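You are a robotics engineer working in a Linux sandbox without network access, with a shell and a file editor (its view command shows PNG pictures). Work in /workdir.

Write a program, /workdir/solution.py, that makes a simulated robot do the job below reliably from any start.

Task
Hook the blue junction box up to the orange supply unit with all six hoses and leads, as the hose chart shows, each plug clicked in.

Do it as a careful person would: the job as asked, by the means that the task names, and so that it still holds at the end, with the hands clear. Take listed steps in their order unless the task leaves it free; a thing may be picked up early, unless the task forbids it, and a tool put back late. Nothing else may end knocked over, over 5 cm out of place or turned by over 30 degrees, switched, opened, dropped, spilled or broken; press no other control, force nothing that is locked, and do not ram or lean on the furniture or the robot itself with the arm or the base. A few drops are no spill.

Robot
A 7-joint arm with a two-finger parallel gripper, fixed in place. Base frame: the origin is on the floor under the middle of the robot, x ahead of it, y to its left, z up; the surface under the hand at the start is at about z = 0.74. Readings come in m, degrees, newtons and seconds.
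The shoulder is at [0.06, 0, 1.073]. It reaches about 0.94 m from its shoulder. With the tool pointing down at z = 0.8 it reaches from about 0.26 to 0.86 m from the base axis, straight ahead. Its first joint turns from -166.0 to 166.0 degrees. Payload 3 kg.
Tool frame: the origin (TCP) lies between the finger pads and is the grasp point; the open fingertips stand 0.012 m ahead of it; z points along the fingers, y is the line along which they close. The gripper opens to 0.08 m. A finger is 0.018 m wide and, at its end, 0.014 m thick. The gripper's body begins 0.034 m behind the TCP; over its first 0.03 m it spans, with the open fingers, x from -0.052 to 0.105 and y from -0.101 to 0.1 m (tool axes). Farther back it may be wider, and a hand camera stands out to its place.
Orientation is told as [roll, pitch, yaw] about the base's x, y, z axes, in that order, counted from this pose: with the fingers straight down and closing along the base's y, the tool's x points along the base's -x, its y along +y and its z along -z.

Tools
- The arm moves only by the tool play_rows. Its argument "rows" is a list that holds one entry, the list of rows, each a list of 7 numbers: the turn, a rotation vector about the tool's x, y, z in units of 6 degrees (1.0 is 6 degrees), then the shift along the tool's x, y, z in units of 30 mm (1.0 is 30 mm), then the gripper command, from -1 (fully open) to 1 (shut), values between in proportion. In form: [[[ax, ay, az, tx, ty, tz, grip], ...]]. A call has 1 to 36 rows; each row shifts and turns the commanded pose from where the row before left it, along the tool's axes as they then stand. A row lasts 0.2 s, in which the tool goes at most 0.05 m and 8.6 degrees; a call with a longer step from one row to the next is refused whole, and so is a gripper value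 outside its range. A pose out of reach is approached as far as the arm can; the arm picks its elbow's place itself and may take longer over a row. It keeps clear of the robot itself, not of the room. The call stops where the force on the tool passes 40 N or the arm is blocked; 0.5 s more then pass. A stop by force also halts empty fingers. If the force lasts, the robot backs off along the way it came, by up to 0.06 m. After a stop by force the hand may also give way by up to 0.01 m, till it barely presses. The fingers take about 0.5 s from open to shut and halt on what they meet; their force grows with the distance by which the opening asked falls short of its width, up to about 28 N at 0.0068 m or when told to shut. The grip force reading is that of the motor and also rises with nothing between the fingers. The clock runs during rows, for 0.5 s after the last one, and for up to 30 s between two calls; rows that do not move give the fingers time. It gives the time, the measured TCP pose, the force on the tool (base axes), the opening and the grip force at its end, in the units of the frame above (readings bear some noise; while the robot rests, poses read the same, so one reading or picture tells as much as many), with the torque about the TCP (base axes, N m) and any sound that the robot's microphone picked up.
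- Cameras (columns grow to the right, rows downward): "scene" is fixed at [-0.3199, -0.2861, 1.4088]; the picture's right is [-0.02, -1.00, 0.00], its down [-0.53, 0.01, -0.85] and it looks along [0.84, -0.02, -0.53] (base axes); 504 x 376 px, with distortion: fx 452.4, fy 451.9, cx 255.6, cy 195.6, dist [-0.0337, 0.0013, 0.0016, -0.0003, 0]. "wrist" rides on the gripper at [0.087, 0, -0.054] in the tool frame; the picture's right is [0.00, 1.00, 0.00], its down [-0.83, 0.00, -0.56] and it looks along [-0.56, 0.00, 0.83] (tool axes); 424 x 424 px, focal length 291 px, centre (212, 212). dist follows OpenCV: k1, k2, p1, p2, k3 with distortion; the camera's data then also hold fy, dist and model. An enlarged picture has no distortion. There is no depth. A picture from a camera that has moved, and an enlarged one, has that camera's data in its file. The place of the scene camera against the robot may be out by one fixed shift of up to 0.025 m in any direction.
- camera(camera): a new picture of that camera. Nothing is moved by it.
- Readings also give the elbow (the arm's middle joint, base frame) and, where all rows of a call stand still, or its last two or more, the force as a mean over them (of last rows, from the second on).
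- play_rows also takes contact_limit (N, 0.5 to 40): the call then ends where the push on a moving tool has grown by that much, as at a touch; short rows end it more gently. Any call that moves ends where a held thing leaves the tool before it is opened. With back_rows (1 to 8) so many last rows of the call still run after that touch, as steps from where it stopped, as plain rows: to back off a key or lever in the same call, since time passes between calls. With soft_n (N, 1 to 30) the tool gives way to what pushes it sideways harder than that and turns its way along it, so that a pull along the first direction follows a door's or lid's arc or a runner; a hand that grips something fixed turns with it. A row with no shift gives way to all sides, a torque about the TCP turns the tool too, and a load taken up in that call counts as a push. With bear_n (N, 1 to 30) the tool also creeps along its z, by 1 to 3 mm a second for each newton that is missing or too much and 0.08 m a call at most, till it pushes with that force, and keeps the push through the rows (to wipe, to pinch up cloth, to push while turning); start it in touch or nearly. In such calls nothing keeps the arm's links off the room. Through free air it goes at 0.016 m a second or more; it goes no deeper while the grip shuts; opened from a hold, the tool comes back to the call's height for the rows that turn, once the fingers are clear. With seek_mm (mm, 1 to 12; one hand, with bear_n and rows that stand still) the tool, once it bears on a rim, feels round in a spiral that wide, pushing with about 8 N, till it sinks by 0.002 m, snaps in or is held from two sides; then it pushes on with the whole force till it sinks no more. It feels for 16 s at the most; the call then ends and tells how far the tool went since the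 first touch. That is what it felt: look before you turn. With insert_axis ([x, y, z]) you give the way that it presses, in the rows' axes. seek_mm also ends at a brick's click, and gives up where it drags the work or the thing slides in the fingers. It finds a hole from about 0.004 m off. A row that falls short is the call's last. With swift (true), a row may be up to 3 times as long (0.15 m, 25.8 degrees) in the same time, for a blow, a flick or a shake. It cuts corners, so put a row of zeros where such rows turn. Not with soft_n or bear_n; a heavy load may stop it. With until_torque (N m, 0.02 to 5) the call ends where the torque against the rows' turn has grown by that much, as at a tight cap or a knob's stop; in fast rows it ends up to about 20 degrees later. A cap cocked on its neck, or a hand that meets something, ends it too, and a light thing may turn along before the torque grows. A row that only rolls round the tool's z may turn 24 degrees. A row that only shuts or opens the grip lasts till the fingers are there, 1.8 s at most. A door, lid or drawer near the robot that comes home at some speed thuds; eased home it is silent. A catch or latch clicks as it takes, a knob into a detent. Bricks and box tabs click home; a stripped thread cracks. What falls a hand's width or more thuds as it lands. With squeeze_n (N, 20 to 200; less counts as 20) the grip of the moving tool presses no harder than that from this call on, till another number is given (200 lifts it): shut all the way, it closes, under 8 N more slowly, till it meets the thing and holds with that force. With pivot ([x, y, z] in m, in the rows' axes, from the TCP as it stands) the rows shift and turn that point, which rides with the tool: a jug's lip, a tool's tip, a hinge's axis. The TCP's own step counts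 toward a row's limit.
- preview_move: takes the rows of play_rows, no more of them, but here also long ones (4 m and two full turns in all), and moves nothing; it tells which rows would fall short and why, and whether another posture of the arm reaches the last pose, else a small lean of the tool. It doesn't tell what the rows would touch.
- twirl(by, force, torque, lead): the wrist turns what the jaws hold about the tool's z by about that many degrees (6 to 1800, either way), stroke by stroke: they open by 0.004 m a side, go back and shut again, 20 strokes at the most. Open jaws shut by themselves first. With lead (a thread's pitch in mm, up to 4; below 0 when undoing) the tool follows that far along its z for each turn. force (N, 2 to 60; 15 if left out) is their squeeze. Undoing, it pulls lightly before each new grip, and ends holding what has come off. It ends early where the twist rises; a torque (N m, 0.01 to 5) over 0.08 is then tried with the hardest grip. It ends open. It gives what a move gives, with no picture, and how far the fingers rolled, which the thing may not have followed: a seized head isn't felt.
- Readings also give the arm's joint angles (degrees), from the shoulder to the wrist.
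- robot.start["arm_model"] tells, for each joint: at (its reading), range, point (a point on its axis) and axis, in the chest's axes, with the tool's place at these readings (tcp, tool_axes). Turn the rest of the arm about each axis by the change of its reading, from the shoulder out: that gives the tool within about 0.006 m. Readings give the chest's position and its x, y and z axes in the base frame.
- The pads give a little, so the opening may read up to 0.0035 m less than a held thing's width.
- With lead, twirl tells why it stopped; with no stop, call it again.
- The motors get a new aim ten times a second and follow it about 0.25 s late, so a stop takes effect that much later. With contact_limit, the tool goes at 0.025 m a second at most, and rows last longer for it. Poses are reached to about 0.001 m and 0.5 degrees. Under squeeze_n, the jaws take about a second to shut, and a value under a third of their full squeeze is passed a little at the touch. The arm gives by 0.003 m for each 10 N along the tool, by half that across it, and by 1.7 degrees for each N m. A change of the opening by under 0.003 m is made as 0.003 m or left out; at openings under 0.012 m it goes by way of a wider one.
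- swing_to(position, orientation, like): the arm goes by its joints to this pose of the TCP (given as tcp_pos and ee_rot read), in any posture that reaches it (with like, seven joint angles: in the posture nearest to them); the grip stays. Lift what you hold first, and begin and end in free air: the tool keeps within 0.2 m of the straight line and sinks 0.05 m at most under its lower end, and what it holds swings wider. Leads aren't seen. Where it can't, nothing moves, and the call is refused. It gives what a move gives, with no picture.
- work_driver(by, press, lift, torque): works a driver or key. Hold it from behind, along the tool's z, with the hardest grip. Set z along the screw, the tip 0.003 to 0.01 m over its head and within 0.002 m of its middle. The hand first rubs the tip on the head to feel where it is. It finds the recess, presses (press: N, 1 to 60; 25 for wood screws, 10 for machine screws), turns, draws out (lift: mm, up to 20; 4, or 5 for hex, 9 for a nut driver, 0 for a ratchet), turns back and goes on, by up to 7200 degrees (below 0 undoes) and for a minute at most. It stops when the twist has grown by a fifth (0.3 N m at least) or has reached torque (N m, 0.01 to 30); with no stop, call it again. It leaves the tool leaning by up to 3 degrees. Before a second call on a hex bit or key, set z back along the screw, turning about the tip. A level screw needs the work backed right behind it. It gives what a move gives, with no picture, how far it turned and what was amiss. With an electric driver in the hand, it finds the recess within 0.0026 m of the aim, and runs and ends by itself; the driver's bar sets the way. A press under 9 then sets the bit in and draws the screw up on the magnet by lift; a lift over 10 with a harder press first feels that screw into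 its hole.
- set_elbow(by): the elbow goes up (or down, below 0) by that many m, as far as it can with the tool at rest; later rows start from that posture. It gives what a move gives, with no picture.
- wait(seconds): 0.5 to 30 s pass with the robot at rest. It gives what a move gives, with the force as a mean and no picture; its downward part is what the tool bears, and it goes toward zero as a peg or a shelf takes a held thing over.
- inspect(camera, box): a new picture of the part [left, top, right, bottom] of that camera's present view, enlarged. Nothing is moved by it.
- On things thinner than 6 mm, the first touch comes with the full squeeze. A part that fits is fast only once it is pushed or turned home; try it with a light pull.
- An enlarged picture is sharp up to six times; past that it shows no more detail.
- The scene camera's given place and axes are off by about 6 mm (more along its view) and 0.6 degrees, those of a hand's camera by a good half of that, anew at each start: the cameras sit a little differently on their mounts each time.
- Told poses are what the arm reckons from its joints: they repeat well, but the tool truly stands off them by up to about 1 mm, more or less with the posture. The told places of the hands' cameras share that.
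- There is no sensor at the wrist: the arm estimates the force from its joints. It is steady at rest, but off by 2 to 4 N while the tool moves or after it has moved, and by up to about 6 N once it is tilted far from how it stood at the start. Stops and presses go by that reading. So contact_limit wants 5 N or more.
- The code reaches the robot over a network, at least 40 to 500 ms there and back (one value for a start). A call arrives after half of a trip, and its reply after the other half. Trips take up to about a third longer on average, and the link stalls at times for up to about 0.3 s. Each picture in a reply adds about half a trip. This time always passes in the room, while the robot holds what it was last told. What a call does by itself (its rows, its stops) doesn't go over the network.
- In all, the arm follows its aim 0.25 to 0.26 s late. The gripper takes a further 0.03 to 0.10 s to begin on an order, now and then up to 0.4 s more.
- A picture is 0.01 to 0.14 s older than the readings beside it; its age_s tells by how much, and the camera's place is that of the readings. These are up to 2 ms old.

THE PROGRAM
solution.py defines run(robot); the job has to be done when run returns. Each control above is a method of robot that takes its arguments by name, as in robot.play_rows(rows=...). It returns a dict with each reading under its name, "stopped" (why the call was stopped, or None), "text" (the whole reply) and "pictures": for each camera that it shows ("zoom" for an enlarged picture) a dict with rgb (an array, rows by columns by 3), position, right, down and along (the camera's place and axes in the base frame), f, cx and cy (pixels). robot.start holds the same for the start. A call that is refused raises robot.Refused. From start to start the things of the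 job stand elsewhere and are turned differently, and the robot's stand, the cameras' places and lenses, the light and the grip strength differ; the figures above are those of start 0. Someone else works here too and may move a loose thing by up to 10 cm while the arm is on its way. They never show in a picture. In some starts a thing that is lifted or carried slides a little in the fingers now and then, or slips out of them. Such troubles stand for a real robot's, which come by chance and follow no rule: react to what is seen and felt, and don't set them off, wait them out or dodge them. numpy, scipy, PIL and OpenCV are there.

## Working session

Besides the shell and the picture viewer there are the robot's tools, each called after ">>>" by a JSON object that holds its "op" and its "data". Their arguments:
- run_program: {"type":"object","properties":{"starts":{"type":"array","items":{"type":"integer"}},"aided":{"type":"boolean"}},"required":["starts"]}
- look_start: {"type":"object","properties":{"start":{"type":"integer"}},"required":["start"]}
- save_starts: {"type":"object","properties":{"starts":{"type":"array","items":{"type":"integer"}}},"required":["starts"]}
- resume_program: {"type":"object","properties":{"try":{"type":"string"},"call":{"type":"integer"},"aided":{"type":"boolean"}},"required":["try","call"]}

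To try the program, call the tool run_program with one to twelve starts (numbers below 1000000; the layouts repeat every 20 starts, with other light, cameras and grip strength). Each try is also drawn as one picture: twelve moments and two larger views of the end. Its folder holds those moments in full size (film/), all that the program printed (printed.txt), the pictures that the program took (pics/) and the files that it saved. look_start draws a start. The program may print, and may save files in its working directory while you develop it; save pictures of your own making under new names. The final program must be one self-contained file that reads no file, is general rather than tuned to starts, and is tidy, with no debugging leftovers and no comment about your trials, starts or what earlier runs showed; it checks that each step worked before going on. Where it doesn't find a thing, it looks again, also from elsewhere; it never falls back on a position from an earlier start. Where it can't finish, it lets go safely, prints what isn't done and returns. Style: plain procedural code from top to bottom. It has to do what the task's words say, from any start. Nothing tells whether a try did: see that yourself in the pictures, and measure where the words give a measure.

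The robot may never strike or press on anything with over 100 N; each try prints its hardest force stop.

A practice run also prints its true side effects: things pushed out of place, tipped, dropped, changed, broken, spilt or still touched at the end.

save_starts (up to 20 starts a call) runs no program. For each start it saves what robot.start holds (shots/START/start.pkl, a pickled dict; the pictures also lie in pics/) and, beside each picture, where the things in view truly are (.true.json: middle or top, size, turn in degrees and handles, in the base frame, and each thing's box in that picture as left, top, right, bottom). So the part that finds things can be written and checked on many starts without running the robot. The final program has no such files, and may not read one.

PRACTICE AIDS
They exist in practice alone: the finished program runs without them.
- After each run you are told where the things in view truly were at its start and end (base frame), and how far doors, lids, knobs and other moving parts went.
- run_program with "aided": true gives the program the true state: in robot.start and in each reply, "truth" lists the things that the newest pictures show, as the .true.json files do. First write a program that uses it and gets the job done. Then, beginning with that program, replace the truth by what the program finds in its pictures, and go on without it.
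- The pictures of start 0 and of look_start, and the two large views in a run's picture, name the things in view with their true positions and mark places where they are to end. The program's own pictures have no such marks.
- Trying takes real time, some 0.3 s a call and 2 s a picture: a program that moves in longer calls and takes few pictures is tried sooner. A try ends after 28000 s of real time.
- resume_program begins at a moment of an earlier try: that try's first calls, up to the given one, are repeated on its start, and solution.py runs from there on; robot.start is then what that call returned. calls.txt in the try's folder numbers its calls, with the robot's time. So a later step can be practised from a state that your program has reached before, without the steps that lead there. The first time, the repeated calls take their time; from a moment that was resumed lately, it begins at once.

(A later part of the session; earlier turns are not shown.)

```bash
cd /workdir && cat p2_see.py
```

```text
# ---------------------------------------------------------------- seeing hoses and plugs

def ramp(value, low, high):
    return np.clip((value - low) / (high - low), 0, 1).astype(np.float32)


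def on_table(points, margin=0.0):
    return (points[..., 0] > TABLE_EDGE + margin) & (abs(points[..., 1]) < TABLE_END - margin)


def corners(*spans):
    return np.array(list(itertools.product(*spans)), float)


def disc(radius):
    across = np.arange(-int(radius), int(radius) + 1)
    return (np.hypot(across, across[:, None]) <= radius).astype(np.uint8)


def box_part(state, name, *spans):
    x, y, yaw = state["boxes"][name]
    return corners(*spans) @ turn("z", yaw).T + [x, y, 0]


def hidden_pixels(state, view):
    """Where a picture shows the boxes or the open fingers."""
    hand = dict(view, pos=CAMERA_PLACE + CAMERA_AXES @ state["mount"][:3],
                axes=CAMERA_AXES @ Rotation.from_rotvec(state["mount"][3:]).as_matrix())
    outlines = [project(hand, corners((-0.013, 0.012), (side * 0.037, side * 0.07), (-0.04, 0.015))) for side in (-1, 1)]
    outlines += [project(view, box_part(state, name, *box["spans"])) for name, box in BOXES.items()]
    hidden = np.zeros(view["rgb"].shape[:2], np.uint8)
    for outline in outlines:
        cv2.fillConvexPoly(hidden, cv2.convexHull(outline.clip(-1e5, 1e5).astype(np.int32)), 1)
    return hidden > 0


def with_classes(state, picture):
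    """A view that tells for each pixel how much it looks like each hose, and whether it is in the clear."""
    def smooth(weight, reach):
        total, share = (cv2.GaussianBlur(layer, (0, 0), reach * scale) for layer in (rgb * weight[..., None], weight))
        return (total + 1e-4 * typical) / (share[..., None] + 1e-4)

    def against(background):
        ratio = np.log(rgb + 6) - np.log(background + 6)
        return ratio[..., 0] - ratio[..., 1], ratio[..., 2] - ratio[..., 1], ratio.mean(-1)

    view = as_view(state, picture, state["mount"])
    scale = view["f"][0] / np.clip(view["pos"][2] * 1.15, 0.2, 0.5)
    rgb = cv2.GaussianBlur(view["rgb"].astype(np.float32), (0, 0), 0.7)
    ground = at_height(view, np.indices(rgb.shape[1::-1]).T.astype(float), 0.0)
    clear = ~hidden_pixels(state, view) & (ground[..., 0] < 0.08)
    bare = (clear & on_table(ground, 0.006)).astype(np.float32)
    typical = np.median(rgb[bare > 0] if bare.any() else rgb[0], 0)
    filled = np.where(bare[..., None] > 0, rgb, smooth(bare, 0.015)).astype(np.uint8)
    red, blue, light = against(cv2.medianBlur(filled, int(0.05 * scale) * 2 + 1).astype(np.float32))
    plain = (cv2.GaussianBlur(np.hypot(red, blue), (0, 0), 1.0) < 0.08) & (abs(light + 0.05) < 0.25)
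    red, blue, light = against(smooth(bare * plain, 0.013))
    strength, hue, cool = np.hypot(red, blue), np.degrees(np.arctan2(blue, red)), blue - red / 2
    layers = {colour: ramp(strength, 0.15 * full, 0.75 * full) * ramp(abs(wrap(hue - middle)), 32, 20)
              * np.maximum(bare, ramp(light, -0.9, -0.7)) for colour, (middle, full) in HUES.items()}
    black = ramp(light, -0.45, -0.95) * ramp(strength, 0.45, 0.3) * bare
    closed = cv2.morphologyEx(black, cv2.MORPH_CLOSE, disc(0.007 * scale))
    layers["black"] = np.maximum(black, closed * ramp(cool, 0.03, 0.09) * ramp(strength, 0.45, 0.3) * ramp(light, 0.2, 0))
    layers["white"] = (ramp(0.5 * light + 1.5 * cool, 0.05, 0.28) * ramp(strength, 0.36, 0.26) * ramp(light, -0.35, -0.1)
                       * ramp(cv2.dilate(layers["blue"], disc(2)), 0.8, 0.4) * (1 - layers["black"]) * bare)
    view["classes"] = {colour: layers[colour] * clear for colour in COLOURS}
    view["clear"] = clear.astype(np.float32)
    return view


def hose_points(state, views, colour):
    """Points along the middle of all that has this colour, as rows of x, y, z and half width."""
    heights = np.arange(0.004, 0.09, 0.002)
    votes = []
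    for view in views:
        other = np.max([layer for name, layer in view["classes"].items() if name != colour], 0)
        votes.append(cv2.GaussianBlur(view["classes"][colour] - 0.35 * view["clear"] * (1 - other), (0, 0), 2.2))
    found = [np.zeros((0, 4))]
    for k, view in enumerate(views):
        inset = cv2.distanceTransform((view["classes"][colour] > 0.45).astype(np.uint8), cv2.DIST_L2, 5)
        crest = cv2.GaussianBlur(inset, (0, 0), 1.0)
        ridge = (crest >= cv2.dilate(crest, np.ones((1, 5)))) | (crest >= cv2.dilate(crest, np.ones((5, 1))))
        pixels = np.argwhere(ridge & (inset > 1.5) & (crest > 0.8 * cv2.dilate(crest, np.ones((5, 5)))))[::2, ::-1]
        if len(pixels):
            lines = np.stack([at_height(view, pixels, z) for z in heights], 1)
            agreement = sum(sample(votes[j], project(other, lines)) for j, other in enumerate(views) if j != k)
            near = np.exp(-cdist(pixels, pixels, "sqeuclidean") / 50)
            agreement = near @ agreement / near.sum(1)[:, None]
            best = np.arange(len(pixels)), (agreement - 4 * heights).argmax(1)
            scale = (lines[best] - view["pos"]) @ view["axes"][:, 2] / view["f"][0]
            width = (inset[pixels[:, 1], pixels[:, 0]] - 0.3) * scale
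            confirmed = agreement[best] > np.where(lines[best][:, 2] > 0.014, 0.2, -0.1)
            found.append(np.column_stack([lines[best], width])[confirmed])
    points = np.concatenate(found)
    keep = on_table(points, -0.04) & (points[:, 3] > (0.0025 if colour == "black" else 0.002))
    if colour == "blue":
        keep &= abs(points[:, :2] - box_part(state, "junction", *FOOT).mean(0)[:2]).max(1) > 0.014
    points = points[keep]
    return points[np.sum(cdist(points[:, :3], points[:, :3]) < 0.008, 1) >= 4]


def plug_point(pose, back):
    """Points on a plug's axis, `back` behind the front of its collar."""
    return pose[:3] - np.multiply.outer(back, heading(pose[3], pose[4]))


def plug_pixels(views, colour, pose, margin):
    """The rays through the pixels round a plug, with what these pixels show."""
    size, parts = PLUGS[colour], []
    ends = plug_point(pose, np.array([-size["pin"] + size["radius"], size["end"] - 0.004]))
    for view in views:
        depth = (ends.mean(0) - view["pos"]) @ view["axes"][:, 2]
        mask = np.zeros(view["clear"].shape, np.uint8)
        if depth > 0.04:
            width = 2 * (size["radius"] + margin) * view["f"][0] / depth
            cv2.line(mask, *map(tuple, project(view, ends).clip(-1e4, 1e4).astype(int).tolist()), 1, int(width))
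        rows, columns = np.nonzero(mask * view["clear"])
        keep = (rows + columns) % 2 == 0
        rows, columns = rows[keep], columns[keep]
        layers = [view["classes"][name][rows, columns] for name in (colour, "white" if colour == "black" else "black")]
        others = np.max([view["classes"][name][rows, columns] * (name != colour) for name in HUES], 0)
        parts.append(np.column_stack([np.tile(view["pos"], (len(rows), 1)), unit(rays(view, np.column_stack([columns, rows]))),
                                      np.full(len(rows), 0.6 * depth / view["f"][0]), *layers, 1 - 0.7 * others]))
    return np.concatenate(parts).T.astype(np.float32)


def draw_plug(colour, pose, pixels):
    """What the pixels would show of a plug at this pose: its own colour, and that of its contrasting part."""
    size, axis = PLUGS[colour], heading(pose[3], pose[4]).astype(np.float32)
    start, way, blur = pixels[:3] - pose[:3, None].astype(np.float32), pixels[3:6], pixels[6]
    start_along, way_along = axis @ start, axis @ way
    slant = np.maximum(1 - way_along ** 2, 1e-4)
    meet = (start_along * way_along - np.sum(start * way, 0)) / slant
    back = -(start_along + meet * way_along)
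    off = np.sqrt(np.maximum(np.sum((start + meet * way) ** 2, 0) - back ** 2, 0))
    slant = np.sqrt(slant)
    stops = [-size["pin"], 0, COLLAR, size["body"], size["end"], 1]
    radii = [size["pin_radius"], size["radius"], size["radius"], (size["sleeve"] + size["hose"]) / 2 + 0.0005, size["hose"]]
    covers = []
    for first, last, radius in zip(stops, stops[1:], radii):
        chord = np.sqrt(np.maximum(radius ** 2 - off ** 2, 0)) * abs(way_along)
        covers.append(expit((radius - off) / blur) * (expit(((back - first) * slant + chord) / blur)
                                                      - expit(((back - last) * slant - chord) / blur)))
    looks = np.array(LOOKS.get(colour, LOOKS["other"]), np.float32).T[..., None]
    from_behind, from_ahead = np.zeros((2, 2, len(off)), np.float32)
    for k in range(5):
        from_behind += covers[k] * (looks[k] - from_behind)
        from_ahead += covers[4 - k] * (looks[4 - k] - from_ahead)
    return np.where(way_along > 0, from_behind, from_ahead)


def plug_match(colour, pose, pixels):
    """From 0 to about 1: how well the pixels show a plug at this pose."""
    drawn, seen, weight = draw_plug(colour, pose, pixels), pixels[7:9], pixels[9] ** 2
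    shape = 1 - np.sum(weight * (drawn[0] - seen[0]) ** 2) / (np.sum(weight * drawn[0] ** 2) + 10)
    return (shape - 10 / (np.sum(weight * drawn[0] ** 2) + 10)) * 0.8 + 0.2 * np.sum(drawn[1] * seen[1]) / (np.sum(drawn[1] ** 2) + 5)


def fit_plug(views, colour, pose, trust=0.3):
    """Fits a plug's pose to the pictures. `trust` weighs the height and pitch that it starts from."""
    def posed(x):
        return np.append(x[:3] + 0.03 * heading(x[3], x[4]), x[3:])

    def misses(x):
        errors = (draw_plug(colour, posed(x), pixels) - pixels[7:9]) * pixels[9] * [[1], [0.5]]
        return np.append(errors, trust * (x - guess)[[2, 4]] / [0.001, 3])

    x = guess = np.append(plug_point(pose, 0.03), pose[3:])
    steps = np.diag([0.0003, 0.0003, 0.0003, 1, 1])
    for margin in (0.008, 0.004):
        pixels = plug_pixels(views, colour, posed(x), margin)
        for _ in range(5):
            errors = misses(x)
            slopes = np.column_stack([misses(x + step) - errors for step in steps])
            change = np.linalg.solve(slopes.T @ slopes + 1e-3 * np.eye(5), -slopes.T @ errors)
            x = x + steps @ change / max(1, abs(change).max() / 10)
            if abs(change).max() < 0.3:
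                break
    return posed(x), plug_match(colour, posed(x), pixels)


def find_plugs(views, colour, points):
    """The poses of the plugs of this colour that lie about, the best match first."""
    size = PLUGS[colour]
    thick = points[(points[:, 3] > 0.68 * size["radius"]) & (points[:, 2] < 0.048)]
    plugs = []
    for _ in range(5):
        if len(thick) < 2:
            break
        near = cdist(thick[:, :3], thick[:, :3]) < 0.014
        middle = np.median(thick[near[(near @ thick[:, 3]).argmax()], :3], 0)
        thick = thick[np.linalg.norm(thick[:, :2] - middle[:2], axis=1) > 0.022]
        guesses = [np.append(middle + (size["body"] + COLLAR) / 2 * heading(yaw), [yaw, 0]) for yaw in range(0, 360, 15)]
        pixels = plug_pixels(views, colour, guesses[0], 0.035)[:, ::3]
        pose, match = fit_plug(views, colour, max(guesses, key=lambda guess: plug_match(colour, guess, pixels)))
        if all(np.linalg.norm(plug_point(pose, 0.025) - plug_point(other, 0.025)) > 0.015 for _, other in plugs):
            plugs.append((match, pose))
    return sorted(plugs, key=lambda plug: -plug[0])


def plug_edges(colour, pose, eye):
    """Points on the edges that a plug shows from `eye`, and the direction across each edge."""
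    size, axis = PLUGS[colour], heading(pose[3], pose[4])
    side = unit(np.cross(axis, eye - plug_point(pose, 0.025)))
    neck = size["hose"] + 0.0007
    flanks = np.concatenate([np.linspace((0.002 - size["pin"], size["pin_radius"]), (-0.003, size["pin_radius"]), 6),
                             np.linspace((COLLAR, size["radius"]), (size["body"] - 0.003, size["radius"]), 12),
                             np.linspace((size["body"], size["sleeve"]), (size["end"], neck), 8)[2:]])
    points = [plug_point(pose, flanks[:, 0]) + sign * flanks[:, 1:] * side for sign in (-1, 1)]
    for back, radius, count in ((COLLAR, size["radius"], 10), (size["body"], size["sleeve"], 6), (size["end"], neck, 4)):
        angles = np.linspace(-0.9, 0.9, count)[:, None]
        points.append(plug_point(pose, back) + radius * (np.cos(angles) * np.cross(side, axis) + np.sin(angles) * side))
    return np.concatenate(points), np.repeat([side, axis], [2 * len(flanks), 20], 0)


def sharpened(view, pose, blur):
    """A view whose picture is evened out in contrast and smoothed by `blur` m at the plug."""
    scale = view["f"][0] / np.linalg.norm(pose[:3] - view["pos"])
    return dict(view, rgb=cv2.GaussianBlur(np.sqrt(view["rgb"].astype(np.float32) + 4), (0, 0), blur * scale), blur=blur)


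def edge_match(views, colour, pose):
    """From 0 to 1: how much of a plug's outline at this pose lies on edges in the sharpened views."""
    shares = []
    for view in views:
        points, across = plug_edges(colour, pose, view["pos"])
        one, other = sample(view["rgb"], project(view, points + np.multiply.outer([-view["blur"], view["blur"]], across)))
        step = np.linalg.norm(one - other, axis=1) * (one[:, 0] * other[:, 0] > 0)
        shares.append(np.mean(step / (step + 1.5)))
    return np.mean(shares)


def refine_plug(views, colour, pose):
    """Fits a plug's pose to the edges in enlarged views, from coarse to fine."""
    def posed(x):
        return np.append(x[:3] + 0.025 * heading(x[3], x[4]), x[3:])

    x = np.append(plug_point(pose, 0.025), pose[3:])
    for blur in (0.0012, 0.0006, 0.0003):
        sharp = [sharpened(view, pose, blur) for view in views]
        steps = np.array([1, 1, 1.5, 2000, 3000]) * blur
        x = x + steps * minimize(lambda change: -edge_match(sharp, colour, posed(x + steps * change)), np.zeros(5), method="Nelder-Mead",
                                 options=dict(initial_simplex=np.vstack([np.zeros(5), 1.5 * np.eye(5)]), xatol=0.15, fatol=1)).x
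    return posed(x), edge_match(sharp, colour, posed(x))


def trace_hose(points, colour, pose):
    """A plug's axis and the hose behind it, as points 0.01 m apart, as far as it can be followed."""
    path, way, lost = list(plug_point(pose, np.arange(0, PLUGS[colour]["end"], 0.01))), -heading(pose[3]), 0
    while len(path) < 58 and lost < 6:
        offsets = points[:, :3] - path[-1]
        along, across = offsets @ way, offsets @ np.cross(UP, way)
        weight = np.exp(-((along - 0.012) / 0.007) ** 2 - (across / (0.003 + 0.003 * lost + 0.3 * abs(along))) ** 2
                        - (offsets[:, 2] / 0.015) ** 2)
        lost = lost + 1 if weight.sum() < 0.7 else 0
        step = way if lost else unit(weight @ offsets)
        path.append(path[-1] + 0.01 * step)
        way = unit((way + 2 * step) * [1, 1, 0])
    return np.array(path[:len(path) - lost])
```

```bash
cd /workdir && cat p3_plan.py
```

```text
# ---------------------------------------------------------------- room for the hand

def hand_points(opening):
    """Points on the fingers and on the hand's body, in the tool frame."""
    fingers = [(x, side * (opening / 2 + share * thickness), z)
               for side in (-1, 1) for share in (0, 0.5, 1) for x in (-0.009, 0, 0.009)
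               for z, thickness in ((0.012, 0.014), (-0.004, 0.017), (-0.02, 0.026))]
    across = np.linspace(-0.101, 0.101, 19)
    body = [corners((-0.02, 0, 0.02), across, (-0.034,)), corners((-0.029, 0.029), across[::6], (-0.06, -0.095)),
            corners((-0.0525, -0.036), (-0.016, 0, 0.016), (-0.045,)), 0.05 * heading(np.arange(0, 360, 45)) - 0.17 * UP,
            corners((0.06, 0.08, 0.0996), (-0.014, 0, 0.014), (-0.0503,)), corners((0.114,), (-0.014, 0, 0.014), (-0.067,))]
    return np.array(fingers), np.concatenate(body)


def placed(points, p, axes):
    return p[..., None, :] + points @ np.swapaxes(axes, -1, -2)


def cells(points):
    index = np.clip(np.rint((points[..., :2] - MAP_CORNER) / CELL), 0, np.array(MAP_SHAPE) - 1).astype(int)
    return index[..., 0], index[..., 1]


def grown(heights, margin):
    return cv2.dilate(heights, disc(margin / CELL + 0.01))


def height_map(points, radius):
    heights = np.zeros(MAP_SHAPE, np.float32)
    np.maximum.at(heights, cells(points), points[:, 2] + radius)
    return grown(heights, radius)


def plug_map(colour, pose):
    size = PLUGS[colour]
    body = plug_point(pose, np.arange(0.7 * size["radius"], size["body"] - 0.7 * size["radius"], CELL))
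    return np.maximum(height_map(body, size["radius"]),
                      height_map(plug_point(pose, np.arange(0.004 - size["pin"], size["end"], CELL)), 0.005))


def fixed_map(state):
    """The heights of the boxes and of the plugs that are in."""
    heights = np.zeros(MAP_SHAPE, np.float32)
    for name, box in BOXES.items():
        for spans in (FOOT, box["spans"]):
            part = box_part(state, name, *spans)
            cv2.fillConvexPoly(heights, cv2.convexHull(np.column_stack(cells(part)[::-1]).astype(np.int32)), spans[2][1])
    for name, colour in state["seated"]:
        heights = np.maximum(heights, plug_map(colour, port_pose(state, name, colour)))
    return grown(heights, 0.002)


def obstacles(state, scene, colours=COLOURS):
    """Height maps for the fingers and for the hand's body, which may press on a raised hose a little.
    They hold what is fixed and the hoses of `colours`, and come with growing margins."""
    firm, soft = fixed_map(state), np.zeros(MAP_SHAPE, np.float32)
    for colour in colours:
        soft = np.maximum(soft, height_map(scene["points"][colour], PLUGS[colour]["hose"]))
    for plug in scene["plugs"]:
        if plug["colour"] in colours:
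            firm = np.maximum(firm, plug_map(plug["colour"], plug["pose"]))
    yielded = np.minimum(soft, np.maximum(0.012, soft - 0.02))
    return [[grown(np.maximum(firm, hoses), margin) for hoses in (soft, yielded)] for margin in MARGINS]


def all_but(colour):
    return [other for other in COLOURS if other != colour]


def overlap(heights, points):
    return np.max(heights[cells(points)] - points[..., 2], -1)


def room(state, maps, p, axes, opening):
    """How freely the hand fits at tool poses: from 0 to 1 as the margins allow, -1 if it clashes or can't reach."""
    parts = [placed(points, p, axes) for points in hand_points(opening)]
    depths = np.array([np.maximum(*map(overlap, layers, parts)) for layers in maps])
    reached = (stretch(state, p, axes) < 0.70) & (abs(wrist_twist(state, p, yaw_of(axes[..., 1]) - 90)) < 152)
    return np.where((depths[0] < 0.002) & reached, np.clip(1 - depths / 0.004, 0, 1).mean(0), -1)


def between_fingers(heights, p, axes, opening):
    """Whether closing the fingers would catch something that is in the map."""
    gap = corners((-0.009, 0, 0.009), np.linspace(-0.5, 0.5, 11) * opening, (0.012,))
    return overlap(heights, placed(gap, p, axes)) > 0.0035


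# ---------------------------------------------------------------- planning

def plug_grip(colour, pose):
    """The hand's lean against the plug and its distance behind the collar: the camera has to stay
    above the table now, and the hand's front off the panel later."""
    tilt = np.minimum(PLUGS[colour]["tilt"], 26 - pose[..., 4])
    front = 0.0525 * np.cos(np.radians(tilt)) - 0.045 * np.sin(np.radians(tilt))
    return tilt, np.maximum(PLUGS[colour]["hold"], front + 0.004)


def holding(colour, pose, tilt, hold):
    """The tool pose that holds a plug at `pose`."""
    yaw, pitch = pose[..., 3], pose[..., 4]
    p = pose[..., :3] - hold[..., None] * heading(yaw, pitch) + PLUGS[colour]["rise"] * heading(yaw, pitch + 90)
    p[..., 2] = np.maximum(p[..., 2], tip_depth(tilt + pitch) + 0.0007)
    return p, hand_axes(yaw, tilt + pitch)


def tip_depth(tilt):
    return 0.012 * np.cos(np.radians(tilt)) + 0.009 * abs(np.sin(np.radians(tilt)))


def grasp_room(state, maps, colour, pose, opening):
    """Like `room`, for taking plugs by the body and turning them the short way to face the panel."""
    tilt, hold = plug_grip(colour, pose)
    p, axes = holding(colour, pose, tilt, hold)
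    short_way = abs(wrist_twist(state, p, 0) - wrap(pose[..., 3])) < 152
    return np.where(short_way & (hold < PLUGS[colour]["body"] + 0.001), room(state, maps, p, axes, opening), -1)


def plan_grasp(state, scene, plug):
    """The best opening for taking a plug by its body, or None if there is no room."""
    colour, pose = plug["colour"], plug["pose"]
    maps = obstacles(state, dict(scene, plugs=[other for other in scene["plugs"] if other is not plug]))
    others = obstacles(state, scene, all_but(colour))[0][0]
    options = [(float(grasp_room(state, maps, colour, pose, opening)) + 20 * opening, opening)
               for opening in 2 * PLUGS[colour]["radius"] + np.array([0.005, 0.008, 0.012])
               if not between_fingers(others, *holding(colour, pose, *plug_grip(colour, pose)), opening)]
    return max(options)[1] if options and max(options)[0] > 0 else None


def plan_pinches(state, scene, plug, first, last, spread):
    """Ways to take a plug's hose between the fingertips, from `first` to `last` cm behind the collar and the
    best first; `spread` shuffles them. The hand may stand askew to the hose, to come closer to the panels."""
    colour, hose, size = plug["colour"], plug["hose"], PLUGS[plug["colour"]]
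    maps = obstacles(state, scene)
    own = height_map(plug_point(plug["pose"], np.arange(0, size["body"] - 0.004, CELL)), 0.004)
    others = np.maximum(obstacles(state, scene, all_but(colour))[0][0], own)
    steps, flips, tilts = corners(range(first, min(len(hose) - 1, last + 1)), (0, 180), (8, 16, 25)).reshape(-1, 3).T
    steps = steps.astype(int)
    pinches = []
    for skew, berth in itertools.product((0, 20, -20, 35, -35, 48, -48, 58, -58, 65, -65), (0.004, 0.007)):
        opening = min(0.08, 2 * (size["hose"] + berth + 0.009 * abs(np.sin(np.radians(skew)))) / np.cos(np.radians(skew)))
        yaws = yaw_of(hose[steps - 1] - hose[steps + 1]) + skew + flips
        axes = hand_axes(yaws, tilts)
        p = hose[steps] * [1, 1, 0] + np.outer(np.maximum(hose[steps, 2] - size["hose"] - 0.003, 0) + 0.0007 + tip_depth(tilts), UP)
        caught = between_fingers(others, p, axes, opening)
        free = np.where(caught, -1, room(state, maps, p, axes, opening))
        cost = (0.15 * (steps - first) + 0.006 * abs(skew) + 0.01 * tilts + 0.001 * flips - free - 60 * berth
                + spread * state["dice"].random(len(steps)))
        pinches += [dict(cost=cost[k], step=steps[k], p=p[k], yaw=yaws[k], skew=skew, tilt=tilts[k], flip=flips[k], opening=opening)
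                    for k in np.flatnonzero(free >= 0)]
    return sorted(pinches, key=lambda pinch: pinch["cost"])


def bend_length(start, start_way, end, end_way):
    """About how much hose it takes to leave `start` and arrive at `end` in the given directions."""
    chord = end - start
    bends = [np.arccos(np.clip(np.sum(unit(chord) * way, -1), -1, 1)) for way in (start_way, end_way)]
    return np.linalg.norm(chord, axis=-1) + sum(0.06 * (bend - np.sin(bend)) for bend in bends)


def slack(state, colour, point, way, behind):
    """The hose to spare if its point `behind` the loose collar were at `point`, leaving along `way`."""
    end = PLUGS[colour]["end"]
    for name in BOXES:
        if (name, colour) in state["seated"]:
            port = port_pose(state, name, colour)
            return HOSE_LENGTH + end - behind - bend_length(point, way, plug_point(port, end), heading(port[3]))
    return np.full(np.shape(point)[:-1], HOSE_LENGTH)


def cramped(state, colours, poses, margin):
    """How far plugs would have to move out to lie a margin clear of the arcs in which these hoses hang."""
    points = poses[..., None, :3] - np.array([[0.02], [0.06]]) * heading(poses[..., None, 3])
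    depth = 0.06
    for colour in colours:
        left, right = (port_pose(state, name, colour)[1] for name in BOXES)
        aside = np.clip((2 * abs(points[..., 1] - (left + right) / 2) - 2 * margin) / (left - right), 0, 1)
        depth = np.maximum(depth, 0.055 + 0.76 * (HOSE_LENGTH + 0.012 - left + right) * (1 - aside ** 2.5) ** 0.4)
    return np.maximum(points[..., 0] + depth + margin, 0).max(-1)


def covered(state, scene, plug):
    """From 0 to 1: how near to a plug another loose hose lies across its own."""
    hose = plug["hose"][:30]
    others = np.concatenate([scene["points"][colour] for colour in all_but(plug["colour"])
                             if open_ports(state, colour)] + [np.zeros((0, 4))])
    over = (cdist(hose[:, :2], others[:, :2]) < 0.006) & (others[:, 2] > hose[:, 2:] + 0.003)
    return np.max((over.sum(1) >= 3) * np.linspace(1, 0.3, 30)[:len(hose)])


def plan_place(state, scene, plug, pinch, arcs, spread):
    """Where to lay a pinched hose so that its plug can be taken by the body and lies clear of the arcs
    of some hoses: (cost, tool pose), or None. The hose is springy: it wants to point away from the
    part that stays on the table, and keeps only about half of any other turn."""
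    def plug_poses(points, turns):
        front = points + np.linalg.norm(ahead) * heading(yaw_of(ahead) + turns)
        return np.column_stack([front[:, :2], np.full(len(turns), size["radius"]), plug["pose"][3] + turns, 0 * turns])

    colour, size, hose, step = plug["colour"], PLUGS[plug["colour"]], plug["hose"] * [1, 1, 0], pinch["step"]
    ahead, way = hose[0] - hose[step], pinch["yaw"] - pinch["skew"] - pinch["flip"]
    anchor = hose[min(step + 26, len(hose) - 1)] + 0.01 * max(step + 27 - len(hose), 0) * unit(hose[-1] - hose[-4])
    x, y, twist = corners(np.arange(-0.2, 0.121, 0.006), np.arange(-0.18, 0.181, 0.015), np.arange(-45, 46, 15)).T
    points, distance = hose[step] + np.column_stack([x, y, 0 * x]), np.hypot(x, y)
    swing = 1.3 * wrap(yaw_of(points - anchor) - yaw_of(hose[step] - anchor))
    pushed = np.linalg.norm(hose[step] - anchor) - np.linalg.norm(points - anchor, axis=1)
    laid, sprung = plug_poses(points, swing + twist), plug_poses(points, swing + twist / 2)
    p = points + (tip_depth(pinch["tilt"]) + 0.002) * UP
    axes = hand_axes(way + swing + twist + pinch["flip"], pinch["tilt"])

    maps, fixed = obstacles(state, scene, all_but(colour)), obstacles(state, scene, [])
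    line = laid[:, None, :3] - np.arange(-size["pin"], size["end"] + 0.04, 0.007)[:, None] * heading(laid[:, 3])[:, None]
    under = maps[3][0][cells(line)]
    body = under[:, :int((size["pin"] + size["body"]) / 0.007) + 1].max(1)
    cost = (4 * distance + np.maximum(12 * pushed, -7 * pushed) + 0.0015 * step * abs(twist) + 0.005 * abs(swing)
            + 0.3 * under.any(1) + 0.5 * (under.max(1) > 0.016) + 0.7 * (body > 0) + 2 * (body > 0.016)
            + 80 * cramped(state, arcs, sprung, 0.035) + 15 * cramped(state, arcs, sprung, 0.06)
            + 20 * np.maximum(-0.28 - laid[:, 0], 0) + spread * state["dice"].random(len(x)))
    turned = wrist_twist(state, p, yaw_of(axes[:, :, 1]) - 90) - wrist_twist(state, pinch["p"], pinch["yaw"])
    keep = np.flatnonzero(on_table(line, 0.025).all(1) & (body < 0.1) & (abs(turned) < 150) & (distance > 0.02 + 0.03 * spread)
                          & (slack(state, colour, points, -heading(way + swing + twist), 0.01 * step) > 0))
    keep = keep[room(state, fixed[::3], p[keep], axes[keep], 0.02) > 0.9]
    if not len(keep):
        return None
    for poses in (laid[keep], sprung[keep]):
        poses[:, 2] += 0.004 * (body[keep] > 0)
        free = grasp_room(state, maps, colour, poses, 2 * size["radius"] + 0.006)
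        cost[keep] += 2 - (free >= 0) * (1 + free)
    best = keep[cost[keep].argmin()]
    return cost[best], (p[best], axes[best]), laid[best]


def plan_pull(state, scene, plug, pinch, spread):
    """Where to draw a hose that is pinched far from its plug: (cost, tool pose), or None. Drawing it
    outwards turns the plug's tail from the panel, and drawing it along itself trails the plug after it."""
    hose, step, way = plug["hose"] * [1, 1, 0], pinch["step"], pinch["yaw"] - pinch["skew"] - pinch["flip"]
    outwards = np.clip(-0.22 - hose[step, 0], -0.1, 0.05)
    wanted = [outwards, 0, 0] + (0.09 - 0.6 * abs(outwards) + 0.04 * spread) * unit(hose[step] - hose[0])
    offsets = corners(np.arange(-0.12, 0.061, 0.01), np.arange(-0.12, 0.121, 0.01), (0,))
    points = hose[step] + offsets
    p = points + (tip_depth(pinch["tilt"]) + 0.008) * UP
    axes = hand_axes(np.full(len(p), pinch["yaw"] - pinch["skew"] / 2), pinch["tilt"])
    cost = 20 * np.linalg.norm(offsets - wanted, axis=1) + spread * state["dice"].random(len(p))
    cost -= 0.3 * room(state, obstacles(state, scene, all_but(plug["colour"])), p, axes, 0.02)
    keep = np.flatnonzero(on_table(points, 0.08) & (room(state, obstacles(state, scene, []), p, axes, 0.02) > 0.9)
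                          & (slack(state, plug["colour"], points, -heading(way), 0.01 * step) > 0)
                          & (np.linalg.norm(offsets, axis=1) > 0.025))
    if not len(keep):
        return None
    best = keep[cost[keep].argmin()]
    return cost[best], (p[best], axes[best]), None


def plan_rake(state, scene, plug, spread):
    """Where to set one open finger down between the panel and the hose: (cost, tool pose), or None."""
    fixed, others = obstacles(state, scene, []), obstacles(state, scene, all_but(plug["colour"]))
    options = []
    for (k, point), side in itertools.product(enumerate(plug["hose"]), (-1, 1)):
        axes = hand_axes(side * 15, 27)
        edge = axes @ [0.009, -side * 0.044, 0.012]
        p = np.array([-RAKE_BERTH, point[1] - edge[1], 0.001 - edge[2]])
        hooked = p[0] + edge[0] - point[0] - 0.007 * (k < 5)
        if k > 1 and point[0] > -0.06 and room(state, fixed[:1], p - [0.004, 0, 0], axes, 0.08) >= 0:
            p[0] -= max(hooked - 0.014, 0)
            free = room(state, others, p - [0.004, 0, 0], axes, 0.08) >= 0
            options.append((0.04 * k + 150 * max(0.008 - hooked, 0) + 2 * (not free) + spread * state["dice"].random(), (p, axes)))
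    return min(options, key=lambda option: option[0]) if options else None


def plan_clearing(state, scene, plug, arcs):
    """The best way to move a plug towards a better place: (cost, pinch, tool pose), or None. The pinch
    is None for a rake. The more often the plug was tried, the more is left to chance."""
    spread = min(0.3 * state["tries"][plug["end"]], 1.2)
    nearest = int(PLUGS[plug["colour"]]["end"] * 100) + 2
    plans = []
    for first, last in ((nearest, 14), (15, 34)):
        pinches = plan_pinches(state, scene, plug, first, last, spread)
        for flip in (0, 180):
            for pinch in [pinch for pinch in pinches if pinch["flip"] == flip][:1]:
                place = (plan_place(state, scene, plug, pinch, arcs, spread) if first == nearest
                         else plan_pull(state, scene, plug, pinch, spread))
                if place:
                    cost = 0.1 * (pinch["cost"] + place[0]) if first == nearest else 1 + 0.3 * (pinch["cost"] + place[0])
                    plans.append((cost, pinch, *place[1:]))
    hook = plan_rake(state, scene, plug, spread)
    plans += [(1.6 + 0.5 * hook[0], None, hook[1], None)] if hook else []
    NOTE("plans", *plug["end"], *["%s:%.2f" % (plan[1]["step"] if plan[1] else "rake", plan[0]) for plan in plans])
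    return min(plans, key=lambda plan: plan[0] + 2 * max(spread - 0.5, 0) * state["dice"].random(), default=None)


def hanging(state):
    return [colour for colour in COLOURS if not open_ports(state, colour)]


def order_of_hoses(state, scene):
    """The colours that are still to do, in order: a hose that is begun, then those that hang
    close to the panels, and among equals the one that lies nearest or on top."""
    def cost(colour):
        plugs = [plug for plug in scene["plugs"] if plug["colour"] == colour]
        nearness = max(np.clip(plug["hose"][4, 0] + 0.15, 0, 0.15) for plug in plugs)
        return (10 * len(open_ports(state, colour)) + RANK[colour] - 10 * nearness
                + sum(0.6 * covered(state, scene, plug) + 0.5 * max(state["tries"][plug["end"]] - 4, 0) for plug in plugs))

    return sorted({plug["colour"]: None for plug in scene["plugs"]}, key=cost)


def order_of_ends(state, scene, colour):
    """A hose's loose plugs in order. The first should not leave much hose to bow out against
    the others, nor drag the second in among the hoses that already hang."""
    def cost(plug, other):
        port = port_pose(state, *plug["end"])
        end, hose = PLUGS[colour]["end"], other["hose"]
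        spare = HOSE_LENGTH - bend_length(plug_point(other["pose"], end), -heading(other["pose"][3]), plug_point(port, end), heading(port[3]))
        dragged = int(np.clip(-100 * spare, 0, len(hose) - 4))
        then = np.append(hose[dragged], yaw_of(hose[dragged] - hose[dragged + 3]))
        return (3 * max(spare - 0.03, 0) + 20 * cramped(state, hanging(state), then, 0.05) * bool(hanging(state))
                + 0.1 * (plan_grasp(state, scene, plug) is None) + 0.1 * covered(state, scene, plug)
                + 0.2 * max(state["tries"][plug["end"]] - 2, 0))

    plugs = [plug for plug in scene["plugs"] if plug["colour"] == colour]
    return plugs[::-1] if len(plugs) == 2 and cost(*plugs) > cost(*plugs[::-1]) else plugs
```

```bash
cd /workdir && cat p4_act.py p9_dev.py
```

```text
# ---------------------------------------------------------------- looking over the table

def open_ports(state, colour):
    return [name for name in BOXES if (name, colour) not in state["seated"]]


def settled(scene, colour, pose):
    """A plug that nothing holds up lies level on the table."""
    size = PLUGS[colour]
    line = plug_point(pose, np.arange(-size["pin"], size["end"] + 0.03, 0.004))
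    height = plug_point(pose, 0.03)[2] - size["radius"]
    others = np.concatenate([scene["points"][other] for other in all_but(colour)])
    alone = not np.any(cdist(others[:, :2], line[:, :2]) < 0.006)
    if alone and height < 0.004 and abs(pose[4]) < 9 or height < 0.001:
        return np.array([pose[0], pose[1], size["radius"], pose[3], 0])
    return pose


def read_table(state, views):
    """The hoses and the loose plugs that the views show."""
    clouds = {colour: hose_points(state, views, colour) for colour in COLOURS}
    plugs = []
    for colour, points in clouds.items():
        names = open_ports(state, colour)
        found = [pose for match, pose in find_plugs(views, colour, points) if match > 0.62][:len(names)]
        for k, pose in enumerate(sorted(found, key=lambda pose: -pose[1])):
            name = names[k if len(found) == len(names) else int(pose[1] < 0)]
            plugs.append(dict(colour=colour, end=(name, colour), pose=pose, hose=trace_hose(points, colour, pose)))
    known = [(plug["colour"], plug["pose"]) for plug in plugs] + [(colour, port_pose(state, name, colour)) for name, colour in state["seated"]]
    for colour, pose in known:
        size = PLUGS[colour]
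        line = plug_point(pose, np.arange(-size["pin"], size["end"] - 0.004, CELL))
        for other in {colour, "black", "white", "yellow"}:
            apart = cdist(clouds[other][:, :3] * [1, 1, 0.3], line * [1, 1, 0.3]).min(1)
            clouds[other] = clouds[other][apart > size["radius"] + 0.001]
    scene = dict(points=clouds, plugs=plugs)
    for plug in plugs:
        plug["pose"] = settled(scene, plug["colour"], plug["pose"])
    return scene


def survey(state):
    rise(state)
    set_grip(state, 0.08)
    return read_table(state, [with_classes(state, picture) for picture in survey_pictures(state)])


def enlarged_view(state, eye, target):
    travel(state, look_pose(state, eye, target))
    middle = len(state["robot"].start["pictures"]["wrist"]["rgb"]) // 2
    reply = state["robot"].inspect(camera="wrist", box=[middle - 52] * 2 + [middle + 52] * 2)
    return as_view(state, reply["pictures"]["zoom"], state["mount"])


def look_closely(state, plug):
    """Measures a plug's pose in enlarged views from three sides. False if it doesn't show clearly where it was."""
    target = plug_point(plug["pose"], 0.02)
    above = np.array([min(target[0], -0.06), target[1], 0.335])
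    eyes = [above - [0, 0.17 * np.sign(above[1]), 0], above + [0.15 if above[0] < -0.21 else -0.16, 0, 0], above]
    pose, match = refine_plug([enlarged_view(state, eye, target) for eye in eyes], plug["colour"], plug["pose"])
    NOTE("close", pose, match, "change", (pose - plug["pose"]) * [1000, 1000, 1000, 1, 1])
    if match < 0.4 or np.linalg.norm(plug_point(pose, 0.02) - target) > 0.01:
        return False
    plug["pose"] = pose
    return True


# ---------------------------------------------------------------- handling

def shifted(pose, x=0.0, y=0.0, z=0.0):
    return pose[0] + [x, y, z], pose[1]


def facing(axes):
    """The level direction in which the fingers lean."""
    return unit(np.cross(axes[:, 1], UP))


def rise(state):
    p, axes = state["aim"]
    if p[2] < TRAVEL_HEIGHT:
        move(state, (np.array([p[0] - 0.015 * (p[0] > -0.13), p[1], TRAVEL_HEIGHT]), axes))


def carry(state, goal, reach, height, **options):
    """Lifts what the hand holds, which juts out by `reach`, and takes it to above the goal,
    drawing back from the boxes and their plugs as far as need be."""
    start, fixed = state["aim"], grown(fixed_map(state), 0.008)
    lifted, above = [shifted(pose, z=max(height - pose[0][2], 0)) for pose in (start, goal)]
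    path = poses_between(state, start, lifted, 0.03) + poses_between(state, lifted, above, 0.02)
    for k, (p, axes) in enumerate(path):
        held = p + np.outer(np.linspace(0, reach, 8), facing(axes)) - min(0.025, p[2] - 0.001) * UP
        points = np.concatenate([placed(np.concatenate(hand_points(0.02)), p, axes), held])
        backs = np.arange(0, 0.2, 0.004)
        clear = overlap(fixed, points - np.outer(backs, [1, 0, 0])[:, None]) < 0.002
        path[k] = shifted((p, axes), x=-backs[clear.argmax()])
    return move(state, *path, **options)


def lower(state, pose):
    """Lowers the hand gently onto a pose and returns how far above it the hand came to rest."""
    if move(state, shifted(pose, z=0.022), step=0.025):
        move(state, pose, step=0.004, contact_limit=8)
    return tool_pose(state)[0][2] - pose[0][2]


def reach_down(state, pose, opening):
    """Brings the opened hand down onto a pose from above. False if it didn't get there."""
    rise(state)
    if not travel(state, shifted(pose, x=-0.004, z=max(TRAVEL_HEIGHT - pose[0][2], 0.03))):
        return False
    set_grip(state, opening)
    above = lower(state, pose) if move(state, shifted(pose, x=-0.004, z=0.06)) else 1
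    NOTE("down", above, state["reply"]["contact_force"], state["reply"]["finger_gap"])
    return above < 0.0035


def withdraw(state):
    """Draws the fingers up from among the hoses. If one hangs on them, the hand gives way to it and tries again."""
    for opening in (0.08, 0.02, 0.08):
        p, axes = state["aim"]
        back = p - 0.03 * axes[:, 2]
        if move(state, (back, axes), (np.array([*back[:2], max(back[2], TRAVEL_HEIGHT)]), axes), step=0.02, contact_limit=7):
            return
        pull = unit(state["reply"]["contact_force"] @ state["frame"] * [1, 1, 0] - 0.1 * facing(axes))
        NOTE("HOOKED", state["aim"][0], state["reply"]["contact_force"])
        move(state, shifted(state["aim"], *0.03 * pull[:2], -min(0.04, state["aim"][0][2] / 2)), step=0.01, contact_limit=12)
        set_grip(state, opening)


def let_go(state):
    set_grip(state, min(state["reply"]["finger_gap"] + 0.014, 0.08))
    withdraw(state)


def seat(state, colour, pose):
    """Pushes the held plug into its port, where the tool would be at `pose`. True if it clicked home."""
    def short():
        return (pose[0] - tool_pose(state)[0]) @ inward

    pin, inward = PLUGS[colour]["pin"], facing(pose[1])
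    state["heard"] = ""
    move(state, (pose[0] + 0.004 * inward, pose[1]), step=0.002, contact_limit=8)
    NOTE("touch", short(), state["reply"]["contact_force"], state["reply"]["finger_gap"], state["heard"])
    for again in (False, True):
        if "snap" not in state["heard"] and (again or short() > 0.005):
            play(state, [[0.0] * 6 + [state["grip"]]] * 10, bear_n=26, seek_mm=7, insert_axis=(pose[1].T @ inward).tolist())
            state["aim"] = tool_pose(state)
            NOTE("seek", (tool_pose(state)[0] - pose[0]) * 1000, state["reply"]["contact_force"], state["heard"])
        if "snap" not in state["heard"] and short() < 0.005:
            move(state, (state["aim"][0] + (short() + 0.010) * inward, pose[1]), step=0.0012, contact_limit=26)
            NOTE("push", (tool_pose(state)[0] - pose[0]) * 1000, state["reply"]["contact_force"], state["heard"])
    return "snap" in state["heard"]


def connect(state, plug, opening):
    """Takes a plug by its body and clicks it into its port."""
    colour, size = plug["colour"], PLUGS[plug["colour"]]
    tilt, hold = plug_grip(colour, plug["pose"])
    grasp = holding(colour, plug["pose"], tilt, hold)
    if not reach_down(state, grasp, opening):
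        withdraw(state)
        return False
    offset = turn("zy", [-plug["pose"][3], plug["pose"][4]]) @ (tool_pose(state)[0] - plug["pose"][:3])
    gap = set_grip(state, 0)
    NOTE("grasp", gap, opening, tilt, hold, offset * 1000)
    if abs(gap - 2 * size["radius"] + 0.002) > 0.003:
        let_go(state)
        return False
    port = port_pose(state, *plug["end"])
    for roll in (0, 5, -5, 10, -10, 15, -15):
        rolled = turn("xz", [roll, port[3]])
        pose = port[:3] + rolled @ (offset * [1, 0, 1]), rolled @ hand_axes(0, tilt)
        if stretch(state, *pose) < 0.70:
            break
    before = shifted(pose, x=-size["pin"] - 0.010)
    if carry(state, before, hold + size["pin"], CARRY_HEIGHT) and move(state, before, step=0.015, rest=1) and seat(state, colour, pose):
        state["seated"].add(plug["end"])
        p, axes = tool_pose(state)
        move(state, shifted(state["aim"], x=-0.5 * max((state["aim"][0] - p)[0], 0)))
        set_grip(state, 2 * size["radius"] + 0.012)
        move(state, (state["aim"][0] - 0.04 * axes[:, 2], axes), step=0.02)
        return True
    if state["reply"]["finger_gap"] > 0.003:
        move(state, shifted(state["aim"], x=-0.025), step=0.01)
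        carry(state, grasp, hold + size["pin"], CARRY_HEIGHT)
        lower(state, grasp)
    let_go(state)
    return False


def shift_hose(state, plug, pinch, goal):
    """Pinches a hose and lays it down at the goal, or back where it was if it doesn't follow freely."""
    start, size = (pinch["p"], hand_axes(pinch["yaw"], pinch["tilt"])), PLUGS[plug["colour"]]
    if not reach_down(state, start, pinch["opening"]):
        return withdraw(state)
    gap = set_grip(state, 0)
    NOTE("pinch", gap)
    if 0.002 < gap < 2 * size["hose"] + 0.002:
        reach = (0.01 * pinch["step"] + size["pin"]) * np.cos(np.radians(pinch["flip"])) * (pinch["step"] <= 12)
        height = PINCH_HEIGHT if pinch["step"] <= 10 or state["seated"] else 0.06
        if not carry(state, goal, reach, height, contact_limit=10):
            NOTE("SNAG", state["aim"][0], state["reply"]["contact_force"], state["reply"]["stopped"])
            goal = start
            carry(state, goal, reach, height, contact_limit=20)
        lower(state, goal)
    let_go(state)


def rake(state, pose):
    """Draws a hose away from the panel with one finger."""
    reach_down(state, pose, 0.08)
    if tool_pose(state)[0][2] < pose[0][2] + 0.025:
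        move(state, shifted(state["aim"], x=-0.05), step=0.004, contact_limit=15)
        NOTE("raked", state["reply"]["contact_force"])
        move(state, shifted(state["aim"], x=0.005))
    withdraw(state)


def clear_one(state, scene, plugs, arcs, handicap):
    """Moves the one of these plugs that is easiest to move towards a better place. False if no way is seen."""
    plans = [(plan_clearing(state, scene, plug, arcs), plug) for plug in plugs]
    plans = [(plan[0] + handicap(plug), plug, *plan[1:]) for plan, plug in plans if plan]
    if plans:
        cost, plug, pinch, goal, laid = min(plans, key=lambda plan: plan[0])
        state["tries"][plug["end"]] += 1
        state["balked"].discard(plug["end"])
        NOTE("rake" if not pinch else "pull" if laid is None else "shift", plug["colour"], plug["pose"], pinch, "to", goal[0], laid, show=(pinch, goal, laid))
        if pinch:
            shift_hose(state, plug, pinch, goal)
        else:
            rake(state, goal)
    return bool(plans)


# ---------------------------------------------------------------- the job

def make_way(state, scene, colour):
    """Moves a plug out that would be shut in once this hose hangs. False if there is none to move."""
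    def handicap(plug):
        return covered(state, scene, plug) + 3 * plug["hose"][4, 0] + 0.3 * (plug["colour"] == colour) + 0.3 * state["tries"][plug["end"]]

    arcs = TIGHT + [colour] + hanging(state)
    plugs = [plug for plug in scene["plugs"] if state["tries"][plug["end"]] < 4
             and cramped(state, TIGHT if plug["colour"] == colour else arcs, plug["pose"], 0.022) > 0]
    return any(plug["colour"] != colour for plug in plugs) and clear_one(state, scene, plugs, arcs, handicap)


def take_step(state, scene):
    """Connects a plug, or moves one so that a plug can be connected. False if there is no way to do either."""
    for colour in order_of_hoses(state, scene):
        NOTE("hose", colour, *["%s%s:%.1f" % (plug["colour"][:3], plug["end"][0][0], covered(state, scene, plug)) for plug in scene["plugs"] if covered(state, scene, plug)])
        if make_way(state, scene, colour):
            return True
        for plug in order_of_ends(state, scene, colour):
            if plug["end"] not in state["balked"] and plan_grasp(state, scene, plug):
                NOTE("target", *plug["end"], plug["pose"])
                if not look_closely(state, plug):
                    state["tries"][plug["end"]] += 1
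                    if state["tries"][plug["end"]] % 2 == 0:
                        state["balked"].add(plug["end"])
                    return True
                opening = plan_grasp(state, scene, plug)
                if opening:
                    NOTE("connect", colour, show=(None, holding(colour, plug["pose"], *plug_grip(colour, plug["pose"])), None))
                    if not connect(state, plug, opening):
                        NOTE("FAILED")
                        state["balked"].add(plug["end"])
                    return True
            if clear_one(state, scene, [plug], hanging(state), lambda plug: 0):
                return True
            NOTE("NO WAY", *plug["end"])
    return False


def run(robot):
    state = new_state(robot)
    if not find_boxes(state):
        print("Not done: the two boxes were not found.")
        return
    for _ in range(MAX_STEPS):
        scene = survey(state)
        SCENE(state, scene)
        if len(state["seated"]) == 12 or not take_step(state, scene):
            break
    print("seated", len(state["seated"]))


import pickle, os, time
np.set_printoptions(precision=3, suppress=True, linewidth=200)
def say(*a):
    with open('notes.txt','a') as f: print(*a,file=f)
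PAL = np.array([[0,200,0],[0,0,255],[255,255,255],[200,0,200],[255,80,0],[0,220,255]], float)
DEV = dict(n=0, step=0, log=[], c=Counter())
def top_px(p): return np.stack([(0.55-p[...,1])*1000, (0.03-p[...,0])*1000], -1)
def draw_plug_top(im, c, pose, col):
    z=PLUGS[c]; l=heading(pose[3]+90)*z['radius']; a,b=plug_point(pose,0.0),plug_point(pose,z['body'])
    cv2.polylines(im,[top_px(np.array([a+l,b+l,b-l,a-l,plug_point(pose,-z['pin'])])).astype(np.int32)],True,col,1)
def SCENE(state, scene):
    DEV['step'] += 1; DEV['state'] = state
    im=np.full((400,1100,3),70,np.uint8)
    for x in (0,-0.35): cv2.line(im,(0,int((0.03-x)*1000)),(5000,int((0.03-x)*1000)),(0,0,0),1)
    for k,c in enumerate(COLOURS):
        for p in scene['points'][c]: cv2.circle(im,tuple(top_px(p).astype(int).tolist()),1,tuple(PAL[k]),-1)
    for p in scene['plugs']: draw_plug_top(im,p['colour'],p['pose'],tuple(PAL[COLOURS.index(p['colour'])]))
    for n,c in state['seated']: draw_plug_top(im,c,port_pose(state,n,c),tuple(PAL[COLOURS.index(c)]))
    cv2.putText(im,str(DEV['step']),(3,22),0,0.8,(255,255,0),2)
    DEV['im']=im; cv2.imwrite('top%02d.png'%DEV['step'],im)
    pickle.dump(dict(state={k:v for k,v in state.items() if k!='robot'},scene={k:v for k,v in scene.items() if k!='views'},n=DEV['n']),open('scene%02d.pkl'%DEV['step'],'wb'))
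    say('--- step',DEV['step'],'call',DEV['n'],'t',state['reply']['time_s'],'plugs',len(scene['plugs']),'seated',len(state['seated']))
def NOTE(*a, show=None):
    def f(v):
        if isinstance(v,dict): return ' '.join('%s=%s'%(k,f(x)) for k,x in v.items())
        return '%.4g'%v if isinstance(v,(float,np.floating)) else str(v)
    say(' ',' '.join(map(f,a))); DEV['c'][a[0]]+=1
    if show:
        im=DEV['im']; pinch,goal,target=show
        for pose,g,col in ([((pinch['p'],hand_axes(pinch['yaw'],pinch['tilt'])),pinch['opening'],(255,255,0))] if pinch else [])+[(goal,0.08 if a[0]=='rake' else 0.02,(120,200,255))]:
            for pts in hand_points(g):
                for p in placed(pts,*pose): cv2.circle(im,tuple(top_px(p).astype(int).tolist()),1,col,-1)
        if target is not None: draw_plug_top(im,a[1],target,(120,200,255))
        cv2.putText(im,'%s %s'%a[:2],(50,22),0,0.7,(255,255,0),2); cv2.imwrite('top%02d.png'%DEV['step'],im)
class Logged:
    def __init__(s,r): s.r=r; s.start=r.start; s.Refused=r.Refused; DEV['log'].append(('start',{},r.start))
    def __getattr__(s,name):
        def call(**k):
            DEV['n']+=1
            try: out=getattr(s.r,name)(**k)
            except s.Refused as e:
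                say('  REFUSED',DEV['n'],name,e); DEV['log'].append((name,k,str(e))); raise
            DEV['log'].append((name,k,out))
            if out.get('stopped') and not any(w in str(out['stopped']) for w in ('as was asked','it sank','snap')): say('  STOP',DEV['n'],name,out['stopped'][:80],out.get('contact_force'))
            if out.get('heard') and out['heard']!='snap': say('  HEARD',DEV['n'],out['heard'])
            return out
        return call
_run=run
def run(robot):
    t=time.time()
    try: _run(Logged(robot))
    finally:
        pickle.dump(DEV['log'],open('log.pkl','wb')); print('real',int(time.time()-t),'steps',DEV['step'],{k:v for k,v in DEV['c'].items() if k in ('shift','pull','rake','FAILED','NO WAY','HOOKED','SNAG')})
```

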